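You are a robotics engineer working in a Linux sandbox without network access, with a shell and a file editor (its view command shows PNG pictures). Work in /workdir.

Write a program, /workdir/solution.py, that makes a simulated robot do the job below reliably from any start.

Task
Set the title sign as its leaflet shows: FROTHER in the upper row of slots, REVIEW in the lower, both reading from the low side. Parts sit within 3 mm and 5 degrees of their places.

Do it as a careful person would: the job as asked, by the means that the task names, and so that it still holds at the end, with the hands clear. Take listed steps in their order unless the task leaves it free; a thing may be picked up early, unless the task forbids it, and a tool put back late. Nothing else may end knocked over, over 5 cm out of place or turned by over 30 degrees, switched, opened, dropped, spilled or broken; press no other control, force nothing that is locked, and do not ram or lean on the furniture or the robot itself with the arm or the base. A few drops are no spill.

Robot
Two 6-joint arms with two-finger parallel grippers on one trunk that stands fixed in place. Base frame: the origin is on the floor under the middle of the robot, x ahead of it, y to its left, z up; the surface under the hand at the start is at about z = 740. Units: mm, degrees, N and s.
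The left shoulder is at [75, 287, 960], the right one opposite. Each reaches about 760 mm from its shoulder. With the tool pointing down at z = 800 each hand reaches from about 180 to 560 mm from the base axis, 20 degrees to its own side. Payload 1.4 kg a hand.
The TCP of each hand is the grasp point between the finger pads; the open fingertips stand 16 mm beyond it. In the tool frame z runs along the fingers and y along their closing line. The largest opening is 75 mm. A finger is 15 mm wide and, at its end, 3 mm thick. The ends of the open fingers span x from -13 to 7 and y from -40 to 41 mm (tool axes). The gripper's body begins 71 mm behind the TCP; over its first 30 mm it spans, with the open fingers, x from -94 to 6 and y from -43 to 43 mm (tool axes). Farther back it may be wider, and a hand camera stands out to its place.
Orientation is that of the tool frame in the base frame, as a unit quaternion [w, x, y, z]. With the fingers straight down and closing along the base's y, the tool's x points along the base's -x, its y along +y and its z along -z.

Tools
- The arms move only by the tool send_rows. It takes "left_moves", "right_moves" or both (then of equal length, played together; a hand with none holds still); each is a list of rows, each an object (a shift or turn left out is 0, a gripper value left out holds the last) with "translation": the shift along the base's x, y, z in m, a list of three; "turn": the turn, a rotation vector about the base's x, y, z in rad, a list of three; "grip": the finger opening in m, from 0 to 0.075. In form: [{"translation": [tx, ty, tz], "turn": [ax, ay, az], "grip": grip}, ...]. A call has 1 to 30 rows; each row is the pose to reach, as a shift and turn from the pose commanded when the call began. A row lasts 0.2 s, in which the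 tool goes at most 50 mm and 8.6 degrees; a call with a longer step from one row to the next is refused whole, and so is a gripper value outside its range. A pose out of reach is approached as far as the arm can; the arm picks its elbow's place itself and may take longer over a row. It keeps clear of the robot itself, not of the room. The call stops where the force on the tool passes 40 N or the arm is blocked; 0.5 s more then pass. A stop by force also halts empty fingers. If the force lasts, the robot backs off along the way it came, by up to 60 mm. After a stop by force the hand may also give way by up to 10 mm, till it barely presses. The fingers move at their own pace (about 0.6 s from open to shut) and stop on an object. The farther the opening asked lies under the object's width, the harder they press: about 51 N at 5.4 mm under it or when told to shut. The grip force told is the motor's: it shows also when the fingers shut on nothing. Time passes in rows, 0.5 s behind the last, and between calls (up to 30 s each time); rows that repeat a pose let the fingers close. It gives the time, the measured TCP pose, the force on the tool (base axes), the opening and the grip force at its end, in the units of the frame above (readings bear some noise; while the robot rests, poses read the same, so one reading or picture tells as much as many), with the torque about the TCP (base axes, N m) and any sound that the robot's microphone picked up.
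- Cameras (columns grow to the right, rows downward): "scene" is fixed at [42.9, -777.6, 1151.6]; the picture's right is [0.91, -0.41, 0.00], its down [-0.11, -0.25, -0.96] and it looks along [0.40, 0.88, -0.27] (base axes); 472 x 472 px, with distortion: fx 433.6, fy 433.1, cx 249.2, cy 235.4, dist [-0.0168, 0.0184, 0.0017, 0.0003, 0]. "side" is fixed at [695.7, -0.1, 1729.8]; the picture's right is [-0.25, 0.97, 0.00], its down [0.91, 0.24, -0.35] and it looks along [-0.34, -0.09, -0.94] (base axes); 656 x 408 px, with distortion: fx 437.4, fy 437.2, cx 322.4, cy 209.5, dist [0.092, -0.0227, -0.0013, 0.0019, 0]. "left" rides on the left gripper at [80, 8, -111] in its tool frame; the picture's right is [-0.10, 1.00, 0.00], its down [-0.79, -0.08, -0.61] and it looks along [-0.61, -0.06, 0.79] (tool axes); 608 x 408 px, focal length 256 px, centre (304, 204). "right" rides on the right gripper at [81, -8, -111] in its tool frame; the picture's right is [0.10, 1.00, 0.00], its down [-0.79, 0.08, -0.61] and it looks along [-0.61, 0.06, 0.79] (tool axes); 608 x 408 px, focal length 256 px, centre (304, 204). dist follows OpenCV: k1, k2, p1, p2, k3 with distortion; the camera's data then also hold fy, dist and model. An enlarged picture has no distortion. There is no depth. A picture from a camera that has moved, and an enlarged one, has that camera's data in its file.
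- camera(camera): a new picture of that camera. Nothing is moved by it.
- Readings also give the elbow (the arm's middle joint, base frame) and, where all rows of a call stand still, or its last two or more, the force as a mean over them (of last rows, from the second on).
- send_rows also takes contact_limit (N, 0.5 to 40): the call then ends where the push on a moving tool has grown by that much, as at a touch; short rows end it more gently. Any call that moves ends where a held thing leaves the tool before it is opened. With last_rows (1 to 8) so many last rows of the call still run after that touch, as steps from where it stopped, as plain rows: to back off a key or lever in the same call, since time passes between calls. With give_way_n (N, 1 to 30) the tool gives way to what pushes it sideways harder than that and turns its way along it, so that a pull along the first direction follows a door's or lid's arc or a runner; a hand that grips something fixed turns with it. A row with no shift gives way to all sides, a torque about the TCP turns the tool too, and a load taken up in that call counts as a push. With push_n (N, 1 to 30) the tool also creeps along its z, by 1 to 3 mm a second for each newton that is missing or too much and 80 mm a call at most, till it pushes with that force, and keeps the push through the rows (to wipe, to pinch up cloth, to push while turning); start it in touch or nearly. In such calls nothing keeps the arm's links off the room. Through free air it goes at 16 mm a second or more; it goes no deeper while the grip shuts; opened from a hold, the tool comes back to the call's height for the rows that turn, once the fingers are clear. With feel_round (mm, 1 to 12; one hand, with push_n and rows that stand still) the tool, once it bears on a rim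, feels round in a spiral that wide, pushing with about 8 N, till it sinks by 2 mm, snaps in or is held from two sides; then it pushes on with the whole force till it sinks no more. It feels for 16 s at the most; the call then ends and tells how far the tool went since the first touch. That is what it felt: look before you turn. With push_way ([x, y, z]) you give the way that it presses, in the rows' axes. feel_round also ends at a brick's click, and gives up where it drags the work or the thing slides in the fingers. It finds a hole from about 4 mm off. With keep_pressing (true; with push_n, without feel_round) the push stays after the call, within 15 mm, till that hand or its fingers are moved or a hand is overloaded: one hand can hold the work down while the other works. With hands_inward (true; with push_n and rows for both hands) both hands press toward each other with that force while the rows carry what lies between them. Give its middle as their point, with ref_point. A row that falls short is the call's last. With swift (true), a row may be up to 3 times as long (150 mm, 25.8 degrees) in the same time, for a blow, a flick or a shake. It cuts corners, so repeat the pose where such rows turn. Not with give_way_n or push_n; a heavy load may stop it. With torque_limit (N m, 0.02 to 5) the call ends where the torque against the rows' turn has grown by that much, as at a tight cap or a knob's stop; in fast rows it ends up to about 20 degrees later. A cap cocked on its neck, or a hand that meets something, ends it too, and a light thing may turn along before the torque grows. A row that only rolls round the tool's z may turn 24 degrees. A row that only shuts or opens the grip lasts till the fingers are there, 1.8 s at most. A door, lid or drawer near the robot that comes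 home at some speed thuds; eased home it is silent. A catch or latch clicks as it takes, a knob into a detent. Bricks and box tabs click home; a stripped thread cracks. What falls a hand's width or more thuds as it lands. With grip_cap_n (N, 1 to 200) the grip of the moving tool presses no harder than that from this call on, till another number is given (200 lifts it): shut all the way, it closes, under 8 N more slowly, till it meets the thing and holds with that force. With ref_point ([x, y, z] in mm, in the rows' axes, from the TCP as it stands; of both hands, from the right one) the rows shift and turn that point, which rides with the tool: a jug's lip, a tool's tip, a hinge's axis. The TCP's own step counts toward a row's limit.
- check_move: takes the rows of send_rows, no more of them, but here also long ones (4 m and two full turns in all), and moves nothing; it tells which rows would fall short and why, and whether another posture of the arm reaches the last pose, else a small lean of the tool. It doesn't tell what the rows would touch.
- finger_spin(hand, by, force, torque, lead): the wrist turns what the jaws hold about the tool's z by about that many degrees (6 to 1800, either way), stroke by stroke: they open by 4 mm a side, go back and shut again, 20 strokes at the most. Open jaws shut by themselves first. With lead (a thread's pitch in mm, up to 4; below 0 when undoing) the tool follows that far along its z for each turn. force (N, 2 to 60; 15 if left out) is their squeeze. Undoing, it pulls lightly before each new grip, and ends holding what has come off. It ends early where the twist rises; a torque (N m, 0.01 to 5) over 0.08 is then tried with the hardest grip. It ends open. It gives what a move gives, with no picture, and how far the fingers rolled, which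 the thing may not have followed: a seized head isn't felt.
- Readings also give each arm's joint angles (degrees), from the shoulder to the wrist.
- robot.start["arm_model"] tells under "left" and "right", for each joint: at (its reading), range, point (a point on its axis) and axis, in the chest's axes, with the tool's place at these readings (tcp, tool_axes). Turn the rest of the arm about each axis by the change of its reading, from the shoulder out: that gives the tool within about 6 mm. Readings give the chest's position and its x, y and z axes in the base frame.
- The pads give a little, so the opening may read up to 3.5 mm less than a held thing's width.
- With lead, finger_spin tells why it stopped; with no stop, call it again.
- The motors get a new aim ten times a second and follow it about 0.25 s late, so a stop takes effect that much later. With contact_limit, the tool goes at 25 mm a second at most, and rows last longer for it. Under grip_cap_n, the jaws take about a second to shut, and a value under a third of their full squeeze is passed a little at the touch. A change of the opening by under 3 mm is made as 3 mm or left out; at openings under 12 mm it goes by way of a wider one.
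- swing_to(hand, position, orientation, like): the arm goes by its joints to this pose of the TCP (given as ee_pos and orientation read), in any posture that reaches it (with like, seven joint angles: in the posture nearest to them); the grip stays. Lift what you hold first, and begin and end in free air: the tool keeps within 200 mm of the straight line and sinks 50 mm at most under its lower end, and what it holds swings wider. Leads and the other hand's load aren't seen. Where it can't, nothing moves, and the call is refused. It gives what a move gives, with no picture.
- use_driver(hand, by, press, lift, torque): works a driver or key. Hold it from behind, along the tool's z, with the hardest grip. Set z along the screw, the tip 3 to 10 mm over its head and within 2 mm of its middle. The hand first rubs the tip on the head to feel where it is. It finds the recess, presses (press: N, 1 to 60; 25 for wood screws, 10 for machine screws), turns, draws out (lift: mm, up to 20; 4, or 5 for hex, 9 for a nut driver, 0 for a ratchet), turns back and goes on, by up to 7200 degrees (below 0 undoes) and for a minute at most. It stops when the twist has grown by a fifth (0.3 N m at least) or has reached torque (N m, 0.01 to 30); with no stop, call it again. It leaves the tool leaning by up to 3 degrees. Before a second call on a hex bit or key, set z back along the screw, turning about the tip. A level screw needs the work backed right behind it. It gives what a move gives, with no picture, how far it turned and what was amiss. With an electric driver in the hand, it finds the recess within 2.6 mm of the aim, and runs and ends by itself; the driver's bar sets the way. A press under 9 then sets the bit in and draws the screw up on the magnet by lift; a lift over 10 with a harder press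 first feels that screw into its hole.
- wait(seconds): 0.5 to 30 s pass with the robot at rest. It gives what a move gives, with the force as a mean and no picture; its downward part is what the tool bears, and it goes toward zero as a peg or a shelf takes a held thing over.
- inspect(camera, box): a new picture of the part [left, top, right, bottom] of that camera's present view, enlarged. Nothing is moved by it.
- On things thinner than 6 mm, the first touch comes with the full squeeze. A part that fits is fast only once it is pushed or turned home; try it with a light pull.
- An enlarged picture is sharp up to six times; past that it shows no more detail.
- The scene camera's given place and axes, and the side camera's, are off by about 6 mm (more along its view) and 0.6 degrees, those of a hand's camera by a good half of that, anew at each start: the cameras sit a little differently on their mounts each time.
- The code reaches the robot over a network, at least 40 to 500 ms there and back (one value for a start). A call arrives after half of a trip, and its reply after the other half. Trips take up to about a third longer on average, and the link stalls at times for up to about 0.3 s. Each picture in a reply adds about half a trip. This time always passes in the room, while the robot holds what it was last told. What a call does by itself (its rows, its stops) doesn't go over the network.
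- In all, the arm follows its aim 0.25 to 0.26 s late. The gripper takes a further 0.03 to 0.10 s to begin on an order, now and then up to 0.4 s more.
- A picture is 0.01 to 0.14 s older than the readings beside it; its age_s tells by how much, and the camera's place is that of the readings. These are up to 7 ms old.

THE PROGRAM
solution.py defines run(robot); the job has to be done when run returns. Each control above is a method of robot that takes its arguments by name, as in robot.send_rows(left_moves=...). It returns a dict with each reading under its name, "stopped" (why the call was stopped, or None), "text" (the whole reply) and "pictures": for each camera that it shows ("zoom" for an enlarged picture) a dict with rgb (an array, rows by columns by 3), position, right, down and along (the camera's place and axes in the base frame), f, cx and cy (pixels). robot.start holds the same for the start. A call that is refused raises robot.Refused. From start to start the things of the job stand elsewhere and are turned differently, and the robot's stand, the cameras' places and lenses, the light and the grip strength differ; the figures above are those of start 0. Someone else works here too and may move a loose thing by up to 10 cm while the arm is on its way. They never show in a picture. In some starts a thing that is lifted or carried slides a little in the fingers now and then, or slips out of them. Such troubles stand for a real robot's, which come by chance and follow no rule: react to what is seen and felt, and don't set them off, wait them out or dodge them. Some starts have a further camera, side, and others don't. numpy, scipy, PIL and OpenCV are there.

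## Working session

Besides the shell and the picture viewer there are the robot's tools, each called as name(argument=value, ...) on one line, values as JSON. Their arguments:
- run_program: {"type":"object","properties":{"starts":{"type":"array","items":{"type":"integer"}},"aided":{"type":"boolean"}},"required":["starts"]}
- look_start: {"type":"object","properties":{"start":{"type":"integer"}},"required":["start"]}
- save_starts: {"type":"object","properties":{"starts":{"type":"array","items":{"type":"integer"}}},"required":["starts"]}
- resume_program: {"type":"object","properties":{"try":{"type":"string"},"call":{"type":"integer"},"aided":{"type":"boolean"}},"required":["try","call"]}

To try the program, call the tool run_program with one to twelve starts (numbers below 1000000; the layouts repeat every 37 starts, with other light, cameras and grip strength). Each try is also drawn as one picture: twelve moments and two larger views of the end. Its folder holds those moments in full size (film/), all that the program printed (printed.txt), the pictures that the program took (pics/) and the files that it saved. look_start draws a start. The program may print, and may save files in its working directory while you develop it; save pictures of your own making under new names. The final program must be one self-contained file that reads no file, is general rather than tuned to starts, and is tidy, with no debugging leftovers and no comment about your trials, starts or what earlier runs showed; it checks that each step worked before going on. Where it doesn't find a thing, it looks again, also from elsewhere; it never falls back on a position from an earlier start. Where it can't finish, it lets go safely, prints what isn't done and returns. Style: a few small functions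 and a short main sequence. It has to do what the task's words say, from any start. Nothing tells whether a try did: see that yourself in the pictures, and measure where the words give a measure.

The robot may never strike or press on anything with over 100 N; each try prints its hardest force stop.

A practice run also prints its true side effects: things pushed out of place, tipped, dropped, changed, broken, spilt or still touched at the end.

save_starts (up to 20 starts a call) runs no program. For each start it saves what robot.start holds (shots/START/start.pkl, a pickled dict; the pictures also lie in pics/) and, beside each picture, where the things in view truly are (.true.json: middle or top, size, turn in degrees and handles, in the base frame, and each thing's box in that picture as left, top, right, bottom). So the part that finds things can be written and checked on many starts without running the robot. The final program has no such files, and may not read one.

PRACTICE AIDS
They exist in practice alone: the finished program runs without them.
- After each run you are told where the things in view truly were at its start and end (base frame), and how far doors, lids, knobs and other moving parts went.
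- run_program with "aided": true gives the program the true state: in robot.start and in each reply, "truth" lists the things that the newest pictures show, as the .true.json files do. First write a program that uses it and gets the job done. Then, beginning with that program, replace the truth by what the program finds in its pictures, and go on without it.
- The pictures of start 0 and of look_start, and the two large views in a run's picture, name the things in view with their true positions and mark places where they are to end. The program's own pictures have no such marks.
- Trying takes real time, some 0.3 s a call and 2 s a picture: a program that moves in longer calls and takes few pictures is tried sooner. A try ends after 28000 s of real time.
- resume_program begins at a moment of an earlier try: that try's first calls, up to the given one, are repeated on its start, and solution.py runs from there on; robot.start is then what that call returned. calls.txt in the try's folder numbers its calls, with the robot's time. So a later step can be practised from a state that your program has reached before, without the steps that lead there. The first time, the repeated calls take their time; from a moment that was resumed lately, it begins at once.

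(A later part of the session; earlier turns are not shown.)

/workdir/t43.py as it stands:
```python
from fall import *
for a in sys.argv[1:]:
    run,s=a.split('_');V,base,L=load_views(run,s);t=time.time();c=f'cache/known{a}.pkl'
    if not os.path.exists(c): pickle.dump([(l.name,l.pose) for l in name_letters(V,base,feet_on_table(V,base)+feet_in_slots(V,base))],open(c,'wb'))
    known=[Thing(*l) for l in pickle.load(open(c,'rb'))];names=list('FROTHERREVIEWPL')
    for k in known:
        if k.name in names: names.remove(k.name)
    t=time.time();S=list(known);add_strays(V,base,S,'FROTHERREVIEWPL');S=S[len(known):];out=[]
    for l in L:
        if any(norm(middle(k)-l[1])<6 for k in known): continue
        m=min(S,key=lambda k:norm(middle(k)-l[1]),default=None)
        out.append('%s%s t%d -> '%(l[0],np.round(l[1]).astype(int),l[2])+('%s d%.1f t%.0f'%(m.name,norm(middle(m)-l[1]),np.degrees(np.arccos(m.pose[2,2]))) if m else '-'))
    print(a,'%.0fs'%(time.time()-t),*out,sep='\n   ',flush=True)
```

```bash
cd /workdir; export OMP_NUM_THREADS=1; python t43.py 025_12 024_3 024_9 024_18 > o0 2>&1 & python t43.py 024_22 024_13 023_7 023_14 > o1 2>&1; wait; cat o0 o1 | tr '\n' ';' | sed 's/;   /; /g; s/;0/\n0/g'
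```

```text
025_12; 26s; H[632  41 748] t94 -> H d0.3 t93; E[378 103 757] t92 -> E d1.4 t92
024_3; 216s; F[ 349 -207  748] t94 -> F d0.7 t94; R[370  47 748] t94 -> R d1.4 t94; T[457 -78 748] t94 -> T d0.4 t94; H[ 658 -214  748] t94 -> H d1.0 t93; R[ 428 -222  757] t92 -> R d0.4 t92; E[323   3 748] t94 -> E d0.6 t94; V[ 533 -109  769] t93 -> V d0.7 t93; I[ 551 -118  807] t26 -> I d1.0 t26; E[470 159 748] t94 -> E d1.7 t93; W[ 352 -169  748] t94 -> W d0.6 t94
024_9; 30s; R[ 474 -124  748] t94 -> R d1.3 t93; R[ 595 -208  853] t0 -> R d1.0 t0; I[ 336 -186  748] t94 -> I d1.9 t93
024_18; 56s; T[ 407 -387  748] t94 -> T d1.7 t94; R[338 -63 748] t94 -> R d2.4 t94; R[ 420 -119  748] t94 -> R d1.1 t94; W[525  24 748] t94 -> W d1.6 t94
024_22; 152s; F[ 417 -300  757] t92 -> F d2.5 t91; R[529  48 786] t21 -> R d0.6 t21; O[656 -10 748] t94 -> O d0.3 t93; R[435 -84 748] t94 -> R d0.9 t94; E[379 -37 757] t92 -> E d1.6 t92; E[ 285 -172  748] t94 -> E d2.8 t94; W[370 -89 766] t52 -> W d2.1 t52; L[ 216 -250  746] t101 -> L d4.2 t101
024_13; 91s; R[333 114 748] t94 -> R d1.0 t94; E[257 -90 748] t94 -> E d0.4 t94; R[ 305 -114  748] t94 -> R d0.4 t94; E[437 -37 762] t122 -> E d0.6 t122; V[459  -5 783] t54 -> V d0.5 t54; E[ 353 -109  748] t94 -> E d0.4 t94;Traceback (most recent call last):;  File "/workdir/t43.py", line 3, in <module>;  run,s=a.split('_');V,base,L=load_views(run,s);t=time.time();c=f'cache/known{a}.pkl';                              ~~~~~~~~~~^^^^^^^;  File "/workdir/fall.py", line 5, in load_views;  d=glob.glob(f'/workdir/runs/{run}_start{s}')[0];f=sorted(glob.glob(d+'/views*.pkl'),key=lambda x:int(x.split('views')[-1][:-4]))[which];                                                    ~~~~~~~~~~~~~~~~~~~~~~~~~~~~~~~~~~~~~~~~~~~~~~~~~~~~~~~~~~~~~~~~~~~~~~~~~~~~~~^^^^^^^;IndexError: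 list index out of range;
```

```bash
cd /workdir; wc -l src/*; cat src/a_arm.py src/b_shapes.py src/c_sight.py
```

```text
  118 src/a_arm.py
  148 src/b_shapes.py
  148 src/c_sight.py
  164 src/d_arm.py
   13 src/dev_chk.py
   41 src/dev_common.py
   21 src/dev_dither.py
   31 src/dev_drop.py
   36 src/dev_ins.py
   18 src/dev_lag.py
   15 src/dev_stair.py
   59 src/dev_survey.py
   41 src/dev_survey2.py
   17 src/dev_try1.py
   89 src/e_survey.py
   63 src/f_room.py
  209 src/g_letters.py
  128 src/h_survey.py
  133 src/i_plan.py
  341 src/j_work.py
   91 src/k_main.py
 1924 total
"""Sets the title sign: FROTHER in the upper row of slots, REVIEW in the lower.

Poses are 4 x 4 matrices in mm. A letter's frame has x along its reading direction, y toward its
back and z up from its sole; the sign base's frame is laid out the same way.
"""
import itertools
from collections import Counter

import cv2
import numpy as np
from numpy.linalg import inv, norm
from scipy import ndimage
from scipy.optimize import least_squares, linear_sum_assignment
from scipy.sparse import csr_array
from scipy.sparse.csgraph import dijkstra
from scipy.spatial import ConvexHull, KDTree
from scipy.spatial.transform import Rotation

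TABLE = 740.0
CORNER, CELLS = np.array([60.0, -600.0]), (1200, 780)  # the map of the table: its origin, its size in mm (y, x)


class Trouble(Exception):
    """A step could not be done or did not work."""


# ---------------------------------------------------------------- poses

def shift(x=0.0, y=0.0, z=0.0):
    pose = np.eye(4)
    pose[:3, 3] = x, y, z
    return pose


def twist(six):
    """The pose of a shift (mm) and a rotation vector (rad)."""
    pose = shift(*six[:3])
    pose[:3, :3] = cv2.Rodrigues(np.array(six[3:], float))[0]
    return pose


def untwist(pose):
    return np.r_[pose[:3, 3], Rotation.from_matrix(pose[:3, :3]).as_rotvec()]


def turn(x=0.0, y=0.0, z=0.0):
    return twist(np.radians([0, 0, 0, x, y, z]))


def standing(x, y, yaw):
    return shift(x, y, TABLE) @ turn(z=yaw)


def stands(pose):
    return pose[2, 2] > 0.98


def on_base(pose):
    return stands(pose) and pose[2, 3] > TABLE + 8


def heading(pose):
    return np.degrees(np.arctan2(pose[1, 0], pose[0, 0]))


def apply(pose, points):
    return points @ np.swapaxes(pose[..., :3, :3], -1, -2) + pose[..., None, :3, 3]


def blend(a, b, parts):
    """The poses on the straight way from a (left out) to b."""
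    step = untwist(inv(a) @ b)
    return [a @ twist(step * (i + 1) / parts) for i in range(parts)]


def pointing(position, azimuth, tilt):
    """A tool pose that points `tilt` degrees off straight down, toward `azimuth`."""
    return shift(*position) @ turn(z=azimuth) @ turn(y=180 - tilt)


# ---------------------------------------------------------------- kinematics
# Joints, in degrees: pan, shoulder, elbow bend, wrist pitch, wrist yaw, roll.

UPPER_ARM, FOREARM, WRIST, CRANK, SHOULDER_OUT = 264.0, 252.2, 74.0, 13.76, 20.0
WRIST_TO_TCP = np.array([44.0, 0.0, 166.3])
LOWEST = np.array([-120, -45, 0, -88, -88, -118])
HIGHEST = np.array([120, 118, 150, 88, 88, 118])


def forward(shoulder, q):
    upper, fore, hand = np.radians(np.cumsum([q[1], q[2], q[3] + CRANK]))
    out, up = np.array([UPPER_ARM, FOREARM, WRIST]) @ [[np.sin(a), np.cos(a)] for a in (upper, fore, hand)]
    wrist = shift(*shoulder) @ turn(z=q[0]) @ shift(SHOULDER_OUT + out, 0, up)
    return wrist @ turn(y=np.degrees(hand)) @ turn(x=q[4]) @ turn(z=q[5]) @ shift(*WRIST_TO_TCP)


def inverse(shoulder, poses):
    """Joints for one pose or a stack of them; the elbow bend is negative out of reach."""
    axes = poses[..., :3, :3]
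    x, y, z = np.moveaxis(poses[..., :3, 3] - axes @ WRIST_TO_TCP - shoulder, -1, 0)
    pan = np.arctan2(y, x)
    cos, sin = np.cos(pan)[..., None], np.sin(pan)[..., None]
    out, across = cos * axes[..., 0, :] + sin * axes[..., 1, :], cos * axes[..., 1, :] - sin * axes[..., 0, :]
    hand = np.arctan2(out[..., 2], axes[..., 2, 2]) % (2 * np.pi)
    r, h = np.hypot(x, y) - SHOULDER_OUT - WRIST * np.sin(hand), z - WRIST * np.cos(hand)
    cos_bend = (r * r + h * h - UPPER_ARM ** 2 - FOREARM ** 2) / (2 * UPPER_ARM * FOREARM)
    bend = np.arccos(np.clip(cos_bend, -1, 1))
    upper = np.arctan2(r, h) - np.arctan2(FOREARM * np.sin(bend), UPPER_ARM + FOREARM * np.cos(bend))
    q = [pan, upper, bend - np.sqrt(2 * np.maximum(cos_bend - 1, 0)), hand - upper - bend - np.radians(CRANK),
         -np.arcsin(np.clip(across[..., 2], -1, 1)), np.arctan2(across[..., 0], across[..., 1])]
    return np.degrees(np.stack(q, -1))


def slack(q):
    """Degrees left before a joint's end, a straight elbow or a folded wrist."""
    keep_off = np.array([0, 0, 16, 0, 12, 0])
    return np.minimum(q - LOWEST - keep_off, HIGHEST - keep_off - q).min(-1)



# ---------------------------------------------------------------- shapes

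def box(x0, x1, y0, y1, z0, z1):
    return np.array(list(itertools.product((x0, x1), (y0, y1), (z0, z1))), float)


class Shape:
    """A union of convex pieces, with points `spacing` apart along its sharp edges."""

    def __init__(self, pieces, spacing):
        self.pieces, self.corners = pieces, np.vstack(pieces)
        self.middle = (self.corners.min(0) + self.corners.max(0)) / 2
        self.radius = norm(self.corners - self.middle, axis=1).max()
        hulls = [ConvexHull(piece) for piece in pieces]
        faces = [np.unique(hull.equations.round(5) + 0.0, axis=0) for hull in hulls]
        self.planes = np.array([np.resize(f, (max(map(len, faces)), 4)) for f in faces], np.float32)
        samples = []
        for hull in hulls:
            for (i, k), j in np.ndenumerate(hull.neighbors):
                one, other = hull.equations[[i, j], :3]
                if j > i and one @ other < 0.95:
                    a, b = hull.points[np.delete(hull.simplices[i], k)]
                    count = max(1, round(norm(b - a) / spacing))
                    samples += [(a + (b - a) * (n + 0.5) / count, (b - a) / norm(b - a), one, other)
                                for n in range(count)]
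        points, ways, one, other = np.array(samples).transpose(1, 0, 2)
        cos = (one * other).sum(1, keepdims=True)
        outer = np.all([self.gap(points + 0.05 * a - 0.2 * (b - cos * a) / np.sqrt(1 - cos * cos)) > 0
                        for a, b in ((one, other), (other, one))], axis=0)
        self.points, self.ways, self.faces = points[outer], ways[outer], np.array([one[outer], other[outer]])
        self.creases = (cos[outer, 0] < 0.8) & (self.faces[..., 2].min(0) < 0.5)

    def facing(self, eye):
        """Points and directions of the contours and creases that are turned toward the eye."""
        one, other = ((eye - self.points) * self.faces).sum(2) > 0
        chosen = (one != other) | one & self.creases
        return self.points[chosen], self.ways[chosen]

    def heights(self, points):
        heights = self.planes[..., :3].reshape(-1, 3) @ points.astype(np.float32).T
        return heights.reshape(*self.planes.shape[:2], -1) + self.planes[..., 3:]

    def gap(self, points):
        """How far each point lies outside (a lower bound; negative inside)."""
        return self.heights(points).max(1).min(0)

    def hides(self, points, eye):
        ways = (eye - points) / norm(eye - points, axis=1, keepdims=True)
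        hidden = norm(np.cross(self.middle - points, ways), axis=1) < self.radius
        if hidden.any():
            near, far = self.heights((points + 0.4 * ways)[hidden]), self.heights(eye[None])
            part = near / (near - far + 1e-9)
            enter = np.where(near > 0, np.where(far > 0, 2, part), 0).max(1)
            hidden[hidden] = (enter < np.where((near <= 0) & (far > 0), part, 1).min(1)).any(0)
        return hidden


def letter_shapes():
    def stroke(*corners):
        return np.array([[x, y, FOOT_HEIGHT + z] for x, z in corners for y in (-6, 6)], float)

    def bar(x0, x1, z0, z1):
        return stroke((x0, z0), (x1, z0), (x1, z1), (x0, z1))

    def slant(top, bottom, width, height=46):
        return stroke((top, height), (top + width, height), (bottom + width, 0), (bottom, 0))

    def bow(x, z, radius, first):
        angles = np.radians(np.arange(first, first + 181, 30))
        return [stroke(*[(x + r * np.cos(a), z + r * np.sin(a)) for a in pair for r in (radius, radius - 8)])
                for pair in zip(angles, angles[1:])]

    def mirrored(*strokes):
        return [s * [side, 1, 1] for s in strokes for side in (1, -1)]

    stem, sole = bar(-16, -8, 0, 46), bar(-8, 16, 0, 8)
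    f = [stem, bar(-8, 16, 38, 46), bar(-8, 11, 19, 27)]
    p = [stem, bar(-8, 2, 38, 46), bar(-8, 2, 18, 26), *bow(2, 32, 14, -90)]
    glyphs = dict(F=f, E=f + [sole], P=p, R=p + [slant(-3.7, 7, 9, 21)], L=[stem, sole],
                  T=[bar(-16, 16, 38, 46), bar(-4, 4, 0, 38)], H=mirrored(stem) + [bar(-8, 8, 19, 27)],
                  I=[bar(-10, 10, 0, 8), bar(-4, 4, 8, 38), bar(-10, 10, 38, 46)],
                  O=bow(0, 30, 16, 0) + bow(0, 16, 16, 180) + mirrored(bar(8, 16, 16, 30)),
                  V=mirrored(slant(-16, -5.1, 8.1)), W=mirrored(slant(-17.5, -11, 6.1), slant(-3.05, -9.75, 6.1, 34)),
                  foot=[])
    return {name: Shape([FOOT] + strokes, 2.5) for name, strokes in glyphs.items()}


def base_shape():
    def wall(x0, x1, y0, y1, top, bevels):
        crown = np.array([x0, x1, y0, y1]) + 0.9 * np.array(bevels)
        return np.vstack([box(x0, x1, y0, y1, top - SLOT_DEPTH, top - 0.9), box(*crown, top, top)])

    pieces = []
    for (word, y, top), (y0, y1) in zip(ROWS, ((5, 45), (-45, 5))):
        xs = [-156, *[slot_x(word, i) + half for i in range(len(word)) for half in (-18.2, 18.2)], 156]
        pieces += [box(-156, 156, y0, y1, 1.7, top - SLOT_DEPTH), wall(-156, 156, y0, y - 9.7, top, (0, 0, 0, -1)),
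                   wall(-156, 156, y + 9.7, y1, top, (0, 0, 1, 0))]
        pieces += [wall(a, b, y0, y1, top, (a > -156, -1 * (b < 156), 0, 0)) for a, b in zip(xs[::2], xs[1::2])]
    return Shape(pieces, 5)


def slot_x(word, index):
    return 43 * (index - (len(word) - 1) / 2)


def slot(base, place):
    """The pose of a letter that sits in that place of the base."""
    word, y, top = ROWS[place[0]]
    return base.pose @ shift(slot_x(word, place[1]), y, top - SLOT_DEPTH)


def wanted(place):
    return ROWS[place[0]][0][place[1]]


def finger_shape(side):
    sections = [(-5.7, 5.6, 0.15, 2.7, 16), (-18, 6.2, 0.15, 5.4, 1), (-27.6, 6.6, 0.6, 7.2, -10),
                (-36.8, 7.4, 1.1, 10.6, -20), (-45, 8, 1.4, 18.4, -35), (-66, 11, 2, 29, -71)]
    rings = [box(x0, x1, side * y0, side * y1, z, z) for x0, x1, y0, y1, z in sections]
    return Shape([np.vstack(pair) for pair in zip(rings, rings[1:])], 2)


ROWS = [("FROTHER", 25, 82), ("REVIEW", -27, 22)]  # word, y of its slots, height of its step
PLACES = [(row, index) for row, (word, _, _) in enumerate(ROWS) for index in range(len(word))]
SLOT_DEPTH, FOOT_HEIGHT, LETTER_HEIGHT = 12, 16, 62
FOOT = box(-17.5, 17.5, -9, 9, 0.3, FOOT_HEIGHT)
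SHAPES = dict(letter_shapes(), base=base_shape(), left=finger_shape(1), right=finger_shape(-1),
              palm=Shape([box(-94, 12, -48, 48, -160, -71)], 10))


class Thing:
    def __init__(self, name, pose):
        self.name, self.shape, self.pose = name, SHAPES[name], pose


def corners(thing):
    return apply(thing.pose, thing.shape.corners)


def middle(thing):
    return apply(thing.pose, thing.shape.middle[None])[0]


def gripper(tool, opening):
    return [Thing("left", tool @ shift(y=opening / 2)), Thing("right", tool @ shift(y=-opening / 2)),
            Thing("palm", tool)]


# ---------------------------------------------------------------- fitting shapes to pictures

class View:
    """A picture, where it was taken from, and the gripper's parts that stand in it."""

    def __init__(self, picture, pose, hand=()):
        self.rgb, self.pose, self.focal = picture["rgb"], pose, picture["f"]
        self.centre = np.array([picture["cx"], picture["cy"]]) - 0.5
        self.hand = [(part.name, inv(pose) @ part.pose) for part in hand]
        smooth = cv2.GaussianBlur(self.rgb.astype(np.float32), (0, 0), 0.8)
        light = 8 * (cv2.blur(smooth.mean(2), (21, 21))[..., None] + 20)
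        self.slopes = [np.int16(5000 * cv2.Sobel(smooth, -1, *order) / light) for order in ((1, 0), (0, 1))]
        self.grain = np.median(norm(self.slopes[0][::4, ::4] / 5000, axis=2))

    def pixels(self, points):
        local = apply(inv(self.pose), points)
        return local[..., :2] / np.maximum(local[..., 2:], 1) * self.focal + self.centre

    def flatten(self, image, height, cell=1):
        """The image laid on the map of the table at that height (0 where it doesn't reach)."""
        lens = np.array([[self.focal, 0, self.centre[0]], [0, self.focal, self.centre[1]], [0, 0, 1]])
        plane = np.array([[cell, 0, CORNER[0]], [0, cell, CORNER[1]], [0, 0, TABLE + height], [0, 0, 1]])
        x, y, depth = (np.arange(CELLS[1] // cell, dtype=np.float32) * a + np.arange(CELLS[0] // cell, dtype=np.float32)[:, None] * b + c
                       for a, b, c in (lens @ inv(self.pose)[:3] @ plane).astype(np.float32))
        depth = np.maximum(depth, 1e-3)
        return cv2.remap(image, x / depth, y / depth, cv2.INTER_LINEAR)

    def shows(self, points, others):
        pixels = self.pixels(points)
        shown = ((pixels > 2) & (pixels < np.array(self.rgb.shape[1::-1]) - 3)).all(1)
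        for thing in [*others, *[Thing(name, self.pose @ pose) for name, pose in self.hand]]:
            if shown.any():
                into = inv(thing.pose)
                shown[shown] = ~thing.shape.hides(apply(into, points[shown]), (into @ self.pose)[:3, 3])
        return shown


def camera_pose(picture):
    u, _, v = np.linalg.svd(np.column_stack([picture["right"], picture["down"], picture["along"]]))
    pose = shift(*picture["position"])
    pose[:3, :3] = u @ v
    return pose


def sample(image, pixels):
    grid = pixels.astype(np.float32).reshape(len(pixels), -1, 2)
    values = cv2.remap(image, grid, None, cv2.INTER_LINEAR, borderMode=cv2.BORDER_REPLICATE)
    return values.reshape(*pixels.shape[:-1], *image.shape[2:])


def outline(view, thing, others=()):
    """Points on the thing's visible edges, their pixels, and the edges' normals in the picture."""
    points, ways = thing.shape.facing((inv(thing.pose) @ view.pose)[:3, 3])
    points, ahead = apply(thing.pose, points), apply(thing.pose, points + ways)
    shown = view.shows(points, [thing] + [t for t in others if t is not thing])
    pixels = view.pixels(points[shown])
    ways = view.pixels(ahead[shown]) - pixels
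    return points[shown], pixels, ways[:, ::-1] * [1, -1] / norm(ways, axis=1, keepdims=True)


def edges_across(view, pixels, normals, reach):
    """Offsets (px) and strengths (0 to 1) of the picture's edges along each normal."""
    steps, ways = np.arange(-reach - 1, reach + 2), normals[:, ::-1] * [1, -1]
    grid = (pixels[:, None] + steps[:, None] * normals[:, None])[:, :, None] + [[-1.5], [0], [1.5]] * ways[:, None, None]
    slope_x, slope_y = (sample(slope, grid).mean(2, np.float32) / 5000 for slope in view.slopes)
    across, along = (norm(slope_x * d[:, None, :1] + slope_y * d[:, None, 1:], axis=2) for d in (normals, ways))
    before, here, after = across[:, :-2], across[:, 1:-1], across[:, 2:]
    contrast = np.maximum(here - 1.5 * along[:, 1:-1] - view.grain, 0) * ((here > before) & (here >= after))
    nudge = np.clip((before - after) / (2 * (before - 2 * here + after) - 1e-9), -0.5, 0.5)
    return steps[1:-1] + nudge, contrast / (contrast + 0.02)


def edge_terms(view, thing, others, pivot, reach):
    """For each outline point: nearby edges, and its motion (px) per twist of the thing about the pivot."""
    points, pixels, normals = outline(view, thing, others)
    if not len(points):
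        return np.zeros((0, 2 * reach + 1)), np.zeros((0, 2 * reach + 1)), np.zeros((0, 6))
    local = apply(inv(view.pose), points)
    pull = np.c_[normals, -(normals * local[:, :2]).sum(1) / local[:, 2]] * view.focal / local[:, 2:]
    pull = pull @ (inv(pivot) @ view.pose)[:3, :3].T
    return *edges_across(view, pixels, normals, reach), np.c_[pull, np.cross(apply(inv(pivot), points), pull)]


class Fit:
    """Moves things rigidly together till their outlines lie on the pictures' edges; they stay unchanged.

    `spread` tells how far (mm, degrees) they may be off in the first one's frame. `move` is the
    motion found, `pose` the first one's new pose, and `support` the mean strength of the edges met.
    """

    def __init__(self, views, things, spread, reaches=(8, 5, 3), others=()):
        prior = np.diag(np.r_[spread[:3], np.radians(spread[3:])] ** -2.0)
        self.move, self.pose = np.eye(4), things[0].pose
        others = [thing for thing in others if thing not in things]
        for reach in reaches:
            moved = [Thing(thing.name, self.move @ thing.pose) for thing in things]
            terms = [edge_terms(view, thing, moved + others, self.pose, reach) for view in views for thing in moved]
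            offsets, strengths, motion = map(np.concatenate, zip(*terms))
            so_far, step = untwist(inv(things[0].pose) @ self.pose), np.zeros(6)
            for width in np.geomspace(reach / 2, max(reach / 5, 0.7), 6):
                weights = strengths * np.exp(-0.5 * ((offsets - (motion @ step)[:, None]) / width) ** 2)
                weights /= (weights.sum(1, keepdims=True) + 0.15) * (2 * width) ** 2
                self.certainty = motion.T * weights.sum(1) @ motion
                step = np.linalg.solve(self.certainty + prior, motion.T @ (weights * offsets).sum(1) - prior @ so_far)
            self.pose = self.pose @ twist(step)
            self.move = self.pose @ inv(things[0].pose)
        met = (strengths * np.exp(-0.5 * (offsets - (motion @ step)[:, None]) ** 2)).max(1)
        self.count, self.support = len(met), met.sum() / (len(met) + 10)


def edge_maps(rgb, shrink):
    """Reduced maps, one for each of eight directions, that stand out where the picture has such edges."""
    small = cv2.resize(np.log(rgb + np.float32(20)), None, fx=1 / shrink, fy=1 / shrink, interpolation=cv2.INTER_AREA)
    slope_x, slope_y = cv2.Sobel(small, -1, 1, 0) / 8, cv2.Sobel(small, -1, 0, 1) / 8
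    maps = []
    for angle in np.arange(8, dtype=np.float32) * np.float32(np.pi / 8):
        across, along = (norm(slope_x * np.cos(a) + slope_y * np.sin(a), axis=2) for a in (angle, angle + np.pi / 2))
        contrast = np.maximum(across - 1.5 * along, 0)
        strength = contrast / (contrast + 0.03)
        maps.append(cv2.GaussianBlur(strength, (0, 0), 0.8) - cv2.GaussianBlur(strength, (0, 0), 5))
    return np.array(maps)


def direction_bins(normals):
    return np.round(np.arctan2(normals[:, 1], normals[:, 0]) * 8 / np.pi).astype(int) % 8


def rough_moves(views, things, degrees):
    """Motions of the things that may make up for a camera aimed that far off, the likeliest first."""
    camera, shrink = views[0].pose, max(2, round(views[0].focal / 170))
    span = int(views[0].focal * np.radians(degrees) / shrink)
    maps = [np.pad(edge_maps(view.rgb, shrink), ((0, 0), (span, span + 1), (span, span + 1))) for view in views]
    ray = (inv(camera) @ things[0].pose)[:3, 3]
    ray, found = ray / norm(ray), []
    for roll, depth in itertools.product(np.radians(degrees) * np.linspace(-0.5, 0.5, 5), (-12, 0, 12)):
        change = twist(np.r_[depth * ray, roll * ray])
        moved = [Thing(thing.name, camera @ change @ inv(camera) @ thing.pose) for thing in things]
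        votes = np.zeros((2 * span + 1, 2 * span + 1), np.float32)
        for (view, edges), thing in itertools.product(zip(views, maps), moved):
            _, pixels, normals = outline(view, thing)
            for (x, y), direction in zip(((pixels + 0.5) / shrink).astype(int), direction_bins(normals)):
                votes += edges[direction, y:y + 2 * span + 1, x:x + 2 * span + 1]
        y, x = np.unravel_index(votes.argmax(), votes.shape)
        aim = ray + np.array([x - span, y - span, 0]) * shrink * ray[2] / views[0].focal
        found.append((votes.max(), camera @ twist(np.r_[0, 0, 0, np.cross(ray, aim / norm(aim))]) @ change @ inv(camera)))
    return [move for _, move in sorted(found, key=lambda pair: -pair[0])]
```

```bash
cd /workdir; cat src/d_arm.py src/e_survey.py src/f_room.py
```

```text
# ---------------------------------------------------------------- the arms

# A sway that dies out leaves each joint in the middle of its friction and play; NOD sways only up and down.
SWAY, NOD = np.array([0.6, 0.9, 0.3, 0.4, 0.4, 0.4]), np.array([0, 0.9, 0.3, 0.4, 0, 0])
DYING = (-1.5, 1.25, -1, 0.75, -0.5, 0.25, 0)
PICTURE = np.array([608, 408])
TRAVEL = 975  # height of the TCP at which a hanging letter clears the full sign


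class Arm:
    """An arm with its camera. Poses are true ones as far as `calibrate` has found the arm's errors."""

    def __init__(self, robot, name):
        self.robot, self.name, self.side = robot, name, 1 if name == "left" else -1
        self.shoulder = np.array([60.0, 300.0 * self.side, 0.0]) + robot.start["chest position"]
        self.errors = np.zeros(12)  # joint offsets, shift of the shoulder, turn of the camera about the TCP
        self.drift = np.eye(4)  # what a close look has shown to be left of them at this posture
        self.knows_fingers, self.tint = False, None
        self.held, self.hold = None, None  # the letter in the hand, and the tool's pose in its frame
        self.target, self.shunned = None, []  # where the tool was last sent, and where that went wrong
        self.upset = False
        self.read(robot.start)
        self.aim = self.joints
        self.full = robot.start["pictures"][name]
        self.mount = inv(forward(self.shoulder, self.joints)) @ camera_pose(self.full)
        self.rest = inverse(self.shoulder, pointing([380, 360 * self.side, 1090], 10 * self.side, 40))

    def read(self, reply):
        angles = np.delete(reply[self.name + "_joint angles"], 2) - [0, 0, CRANK, 0, 90, 0]
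        self.joints = angles * [-self.side, 1, 1, 1, -self.side, -self.side]
        self.opening = reply[self.name + "_gripper_width"]

    def pose_at(self, joints, errors=None):
        errors = self.errors if errors is None else errors
        return self.drift @ forward(self.shoulder + errors[6:9], joints + errors[:6])

    def camera_at(self, joints, errors=None):
        errors = self.errors if errors is None else errors
        return self.pose_at(joints, errors) @ turn(*errors[9:]) @ self.mount

    @property
    def pose(self):
        return self.pose_at(self.joints)

    def solve(self, poses):
        return inverse(self.shoulder + self.errors[6:9], inv(self.drift) @ poses) - self.errors[:6]

    def slack(self, poses):
        return slack(self.solve(poses))

    def spaced(self, path, start, step):
        """The path with joint positions added, so that the tool moves `step` mm and 7 degrees at most between them."""
        aims = []
        for a, b in zip([start, *path], path):
            fine = [forward(self.shoulder, a + (b - a) * part) for part in np.linspace(0, 1, 9)]
            moves = np.array([untwist(inv(p) @ q) for p, q in zip(fine, fine[1:])])
            count = int(8 * max(norm(moves[:, :3], axis=1).max() / step, norm(moves[:, 3:], axis=1).max() / 0.13)) + 1
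            aims += [a + (b - a) * (i + 1) / count for i in range(count)]
        return aims

    def rows(self, aims, grip):
        start = forward(self.shoulder, self.aim)
        return [dict(translation=list((pose - start)[:3, 3] / 1000), turn=list(untwist(pose @ inv(start))[3:]),
                     **({} if grip is None else dict(grip=grip / 1000)))
                for pose in (forward(self.shoulder, aim) for aim in aims)]

    def shun(self):
        """Notes that the arm's last errand went wrong."""
        if self.target is not None:
            self.shunned.append(self.target)
        self.target, self.upset = None, True

    def regain(self):
        """After a stop the commanded pose is unknown, so lift the hand and command a known one."""
        self.lift()
        pose = forward(self.shoulder, self.aim)
        x, y, z, w = Rotation.from_matrix(pose[:3, :3]).as_quat()
        self.read(self.robot.swing_to(hand=self.name, position=list(pose[:3, 3]), orientation=[w, x, y, z]))
        self.upset = False

    def drive(self, path, grip=None):
        play({self: self.spaced(path + path[-1:], self.aim, 42)}, grip)

    def line(self, start, goal, step):
        """Joint positions along a straight way, `step` mm apart."""
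        path = self.solve(np.array(blend(start, goal, int(distance(start, goal) / step) + 1)))
        if slack(path).min() < -9:
            raise Trouble(f"the {self.name} arm can't reach")
        return list(path)

    def glide(self, goal, step=12, sway=None, by=None):
        """Moves straight to the goal, after settling at the pose `by` if there is one."""
        start, path = self.pose_at(self.aim), []
        if by is not None:
            start, path = by, settled(self.line(start, by, 15), SWAY)
        self.drive(settled(path + self.line(start, goal, step), sway))

    def grip(self, opening):
        self.drive([self.aim], min(opening, 75))

    def above(self, pose, height):
        """The pose raised by `height`, and leant outward as far as it takes to stay in reach."""
        out = pose[:3, 3] - self.shoulder
        axis = np.array([out[1], -out[0], 0]) / norm(out[:2])
        poses = np.array([shift(*pose[:3, 3] + [0, 0, height]) @ turn(*lean * axis) @ shift(*-pose[:3, 3]) @ pose
                          for lean in range(0, 41, 2)])
        return poses[np.minimum(self.slack(poses), 1).argmax()]

    def column(self, pose, height, level=TRAVEL):
        """Joint positions on the way down from that level to `height` over the pose."""
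        return [self.solve(self.above(pose, h)) for h in [*np.arange(level - pose[2, 3], height + 15, -40), height]]

    def way_up(self):
        path = self.column(self.pose, 20)[::-1] if self.pose[2, 3] < TRAVEL - 25 else [self.aim]
        self.drift = np.eye(4)
        return path

    def travel(self, pose, height, grip=None):
        self.target = pose
        self.drive(settled(self.way_up() + self.column(pose, height), SWAY), grip)

    def lift(self):
        self.drive(self.way_up())

    def park(self):
        self.target = None
        if abs(self.joints - self.rest).max() > 5:
            self.drive(self.way_up() + [self.rest])

    def look(self, points=None, area=None):
        """An enlarged view of the points, or of an area of the full picture."""
        camera = self.camera_at(self.joints)
        if area is None:
            local = apply(inv(camera), points)
            pixels = local[:, :2] / np.maximum(local[:, 2:], 20) * self.full["f"] + PICTURE / 2
            size = PICTURE * np.clip((np.ptp(pixels, axis=0) / PICTURE).max() + 0.06, 0.25, 1)
            corner = np.clip((pixels.min(0) + pixels.max(0) - size) / 2, 0, PICTURE - size)
            area = [*corner, *corner + size]
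        picture = self.robot.inspect(camera=self.name, box=[int(n) for n in area])["pictures"]["zoom"]
        return View(picture, camera, gripper(camera @ inv(self.mount), self.opening))


def play(paths, grip=None):
    """Moves one arm, or both in step, through joint positions."""
    arms = list(paths)
    for first in range(0, len(paths[arms[0]]), 30):
        parts = {arm: path[first:first + 30] for arm, path in paths.items()}
        reply = arms[0].robot.send_rows(**{arm.name + "_moves": arm.rows(parts[arm], grip) for arm in arms})
        fault = reply["stopped"] or "out of reach" in reply["text"] and "out of reach"
        for arm in arms:
            arm.read(reply)
            arm.aim = arm.joints if fault else parts[arm][-1]
        if fault:
            raise Trouble(f"a move ended early: {fault}")


def settled(path, sway):
    return path if sway is None else path + [path[-1] + part * sway for part in DYING]


def distance(a, b):
    return norm((a - b)[:3, 3])


# ---------------------------------------------------------------- finding the base, calibrating the arms

def base_guesses(views, cell=3, span=60):
    """Poses at which the base's level edges match the pictures of one camera, the likeliest first."""
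    levels, maps = np.array([0, ROWS[1][2], ROWS[0][2]]), []
    for level in levels:
        cover = sum(view.flatten(np.ones(view.rgb.shape[:2], np.float32), level) for view in views)
        flat = sum(view.flatten(view.rgb.astype(np.float32), level) for view in views) / (cover[..., None] + 1e-3)
        inside = cv2.erode(cv2.resize(np.minimum(cover, 1), None, fx=1 / cell, fy=1 / cell), np.ones((5, 5)))
        maps.append(np.pad(edge_maps(flat, cell) * inside, ((0, 0), (span, span), (span, span))))
    shape, (rows, columns), found = SHAPES["base"], np.array(CELLS) // cell, []
    for yaw in np.arange(0, 360, 2):
        eye = (inv(standing(550, 0, yaw)) @ views[0].pose)[:3, 3]
        points, ways = (a[::2] for a in shape.facing(eye))
        off = abs(points[:, 2:] - levels)
        keep = (off.min(1) < 0.5) & ~shape.hides(points, eye)
        spots = np.round(apply(turn(z=yaw), points[keep])[:, :2] / cell).astype(int) + span
        votes = np.zeros((rows, columns), np.float32)
        for level, direction, (x, y) in zip(off[keep].argmin(1), direction_bins(apply(turn(z=yaw + 90), ways[keep])), spots):
            votes += maps[level][direction, y:y + rows, x:x + columns]
        y, x = np.unravel_index(votes.argmax(), votes.shape)
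        found.append((votes.max(), standing(*CORNER + cell * np.array([x, y]) + 1, yaw)))
    return [pose for _, pose in sorted(found, key=lambda pair: -pair[0])]


def best(fits):
    return max(fits, key=lambda fit: fit.support * fit.count ** 0.5)


def upright(pose):
    return standing(*pose[:2, 3], heading(pose))


def find_base(views):
    fit = best(Fit(views, [Thing("base", pose)], [8, 8, 6, 0.5, 0.5, 3], (12, 7, 4, 3))
               for pose in base_guesses(views)[:16])
    if fit.support < 0.3:
        raise Trouble("the sign base is not to be seen")
    return fit


class Stop:
    """The views that an arm took from one posture."""

    def __init__(self, arm, views):
        self.arm, self.joints, self.views = arm, arm.joints, views

    def put(self, camera):
        for view in self.views:
            view.pose = camera


def calibrate(arm, stops, things, rough=False):
    """Fits the arm's errors so that its camera sees the things where they stand."""
    anchor, sightings = things[0].pose, []
    for stop in stops:
        stop.put(arm.camera_at(stop.joints))
        if rough:
            fit = best(Fit(stop.views, [Thing("base", move @ anchor)], [20, 20, 20, 4, 4, 4])
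                       for move in rough_moves(stop.views, things, 10)[:4])
        else:
            fit = Fit(stop.views, things, [5, 5, 5, 1, 1, 1], (10, 6, 4, 3))
        if fit.support > 0.45 and fit.count > 200:
            doubt = inv(fit.certainty + 1e-6 * np.eye(6)) + np.diag([1.5, 1.5, 1.5, 0.004, 0.004, 0.004]) ** 2
            sightings.append((stop.joints, inv(stop.views[0].pose) @ fit.pose, np.linalg.cholesky(inv(doubt)).T))
    if len(sightings) < 3:
        raise Trouble(f"the {arm.name} camera doesn't find the sign base")
    usual = np.array([1, 1.2, 1, 3, 3, 3, 20, 15, 4, 0.3, 0.3, 0.3])

    def misfit(scaled):
        return np.concatenate([weigh @ untwist(inv(anchor) @ arm.camera_at(joints, scaled * usual) @ seen)
                               for joints, seen, weigh in sightings] + [scaled])

    start = least_squares(misfit, arm.errors / usual, loss="soft_l1").x
    arm.errors = least_squares(misfit, start, loss="cauchy", f_scale=2).x * usual
    for stop in stops:
        stop.put(arm.camera_at(stop.joints))


def find_fingers(arm, view):
    """Corrects the camera's place on the hand by where it sees the open fingers."""
    tool, view.hand = view.pose @ inv(arm.mount), []
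    hands = [gripper(tool @ shift(x, y, z), arm.opening) for x in (-4, 4) for y in (-4, 0, 4) for z in (-6, 2)]
    fit = best(Fit([view], hand[:2], [3, 3, 4, 0.3, 0.3, 0.3], (20, 12, 7, 4, 3), hand) for hand in hands)
    if fit.support > 0.38:
        arm.mount = inv(fit.pose @ shift(y=-arm.opening / 2)) @ view.pose
    return fit.support > 0.38


# ---------------------------------------------------------------- room for the hand

def skin(corners, spacing):
    """Points all over the faces of a block given by eight corners in the order of box()."""
    cube = corners.reshape(2, 2, 2, 3)
    counts = [int(np.ceil(norm(np.diff(cube, axis=a), axis=-1).max() / spacing)) + 1 for a in range(3)]
    parts = np.stack(np.meshgrid(*[np.linspace(0, 1, n) for n in counts], indexing="ij"), -1).reshape(-1, 3)
    parts = parts[((parts == 0) | (parts == 1)).any(1)]
    return np.einsum("ni,nj,nk,ijkc->nc", *np.stack([1 - parts.T, parts.T], -1), cube)


FINGER_SKIN = np.vstack([skin(np.stack([piece[:8:2], piece[8::2]], 1), 5) for piece in SHAPES["left"].pieces])
BODY_SKIN = np.vstack([skin(block, 11) for block in (
    box(-98, 16, -52, 52, -104, -68), box(-80, -8, -36, 36, -230, -104), box(-12, 80, -12, 12, -138, -116),
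    apply(shift(88, 0, -121) @ turn(y=-37), box(-16, 16, -25, 25, -16, 16)))])
LETTER_SKIN = skin(box(-18, 18, -9, 9, 0, LETTER_HEIGHT), 9)
BASE_SKIN = skin(box(-156, 156, -45, 45, 20, 22), 9)
STAND_FRONT, STAND_HEIGHT = 175, 157  # the robot keeps its hands out of this block


def hand_skin(opening):
    finger = FINGER_SKIN + [0, min(opening, 75) / 2, 0]
    return np.vstack([finger, finger * [1, -1, 1], BODY_SKIN])


def height_map(things):
    heights = np.zeros(CELLS, np.uint8)
    blocks = [(thing.pose, block) for thing in things for block in outer_blocks(thing)]
    for corners in sorted((apply(*block) for block in blocks), key=lambda corners: corners[:, 2].max()):
        shadow = cv2.convexHull(np.round(corners[:, :2] - CORNER).astype(np.int32))
        cv2.fillConvexPoly(heights, shadow, int(corners[:, 2].max() - TABLE))
    return heights


def outer_blocks(thing):
    if thing.name == "base":
        return [box(-156, 156, -45, 5, 0, 22), box(-156, 156, 5, 45, 0, 82)]
    half = 11 if on_base(thing.pose) else thing.shape.corners[:, 0].max()  # the slots leave room for a finger
    return [FOOT, box(-half, half, -6, 6, 0, LETTER_HEIGHT)]


def cells(points):
    x, y = np.moveaxis(np.clip(np.round(points[..., :2] - CORNER), 0, np.array(CELLS[::-1]) - 1).astype(int), -1, 0)
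    return y, x


class Room:
    """Tells how much room points have when they come straight down to their places."""
    MARGINS = (0, 1, 2, 4, 7, 10)

    def __init__(self, heights):
        heights = np.where(heights > 0, heights, np.int16(-5))  # the fingertips may brush the table
        self.maps = [cv2.dilate(heights, cv2.getStructuringElement(cv2.MORPH_ELLIPSE, (2 * m + 1,) * 2))
                     for m in self.MARGINS]

    def around(self, poses, points):
        """The widest margin (mm) that the points keep at each pose; -1 where they collide."""
        placed = apply(poses, points)
        under = cells(placed)
        free = [(placed[..., 2] - TABLE - m > heights[under]).all(-1) for m, heights in zip(self.MARGINS, self.maps)]
        return np.array([-1, *self.MARGINS])[np.sum(free, 0)]
```

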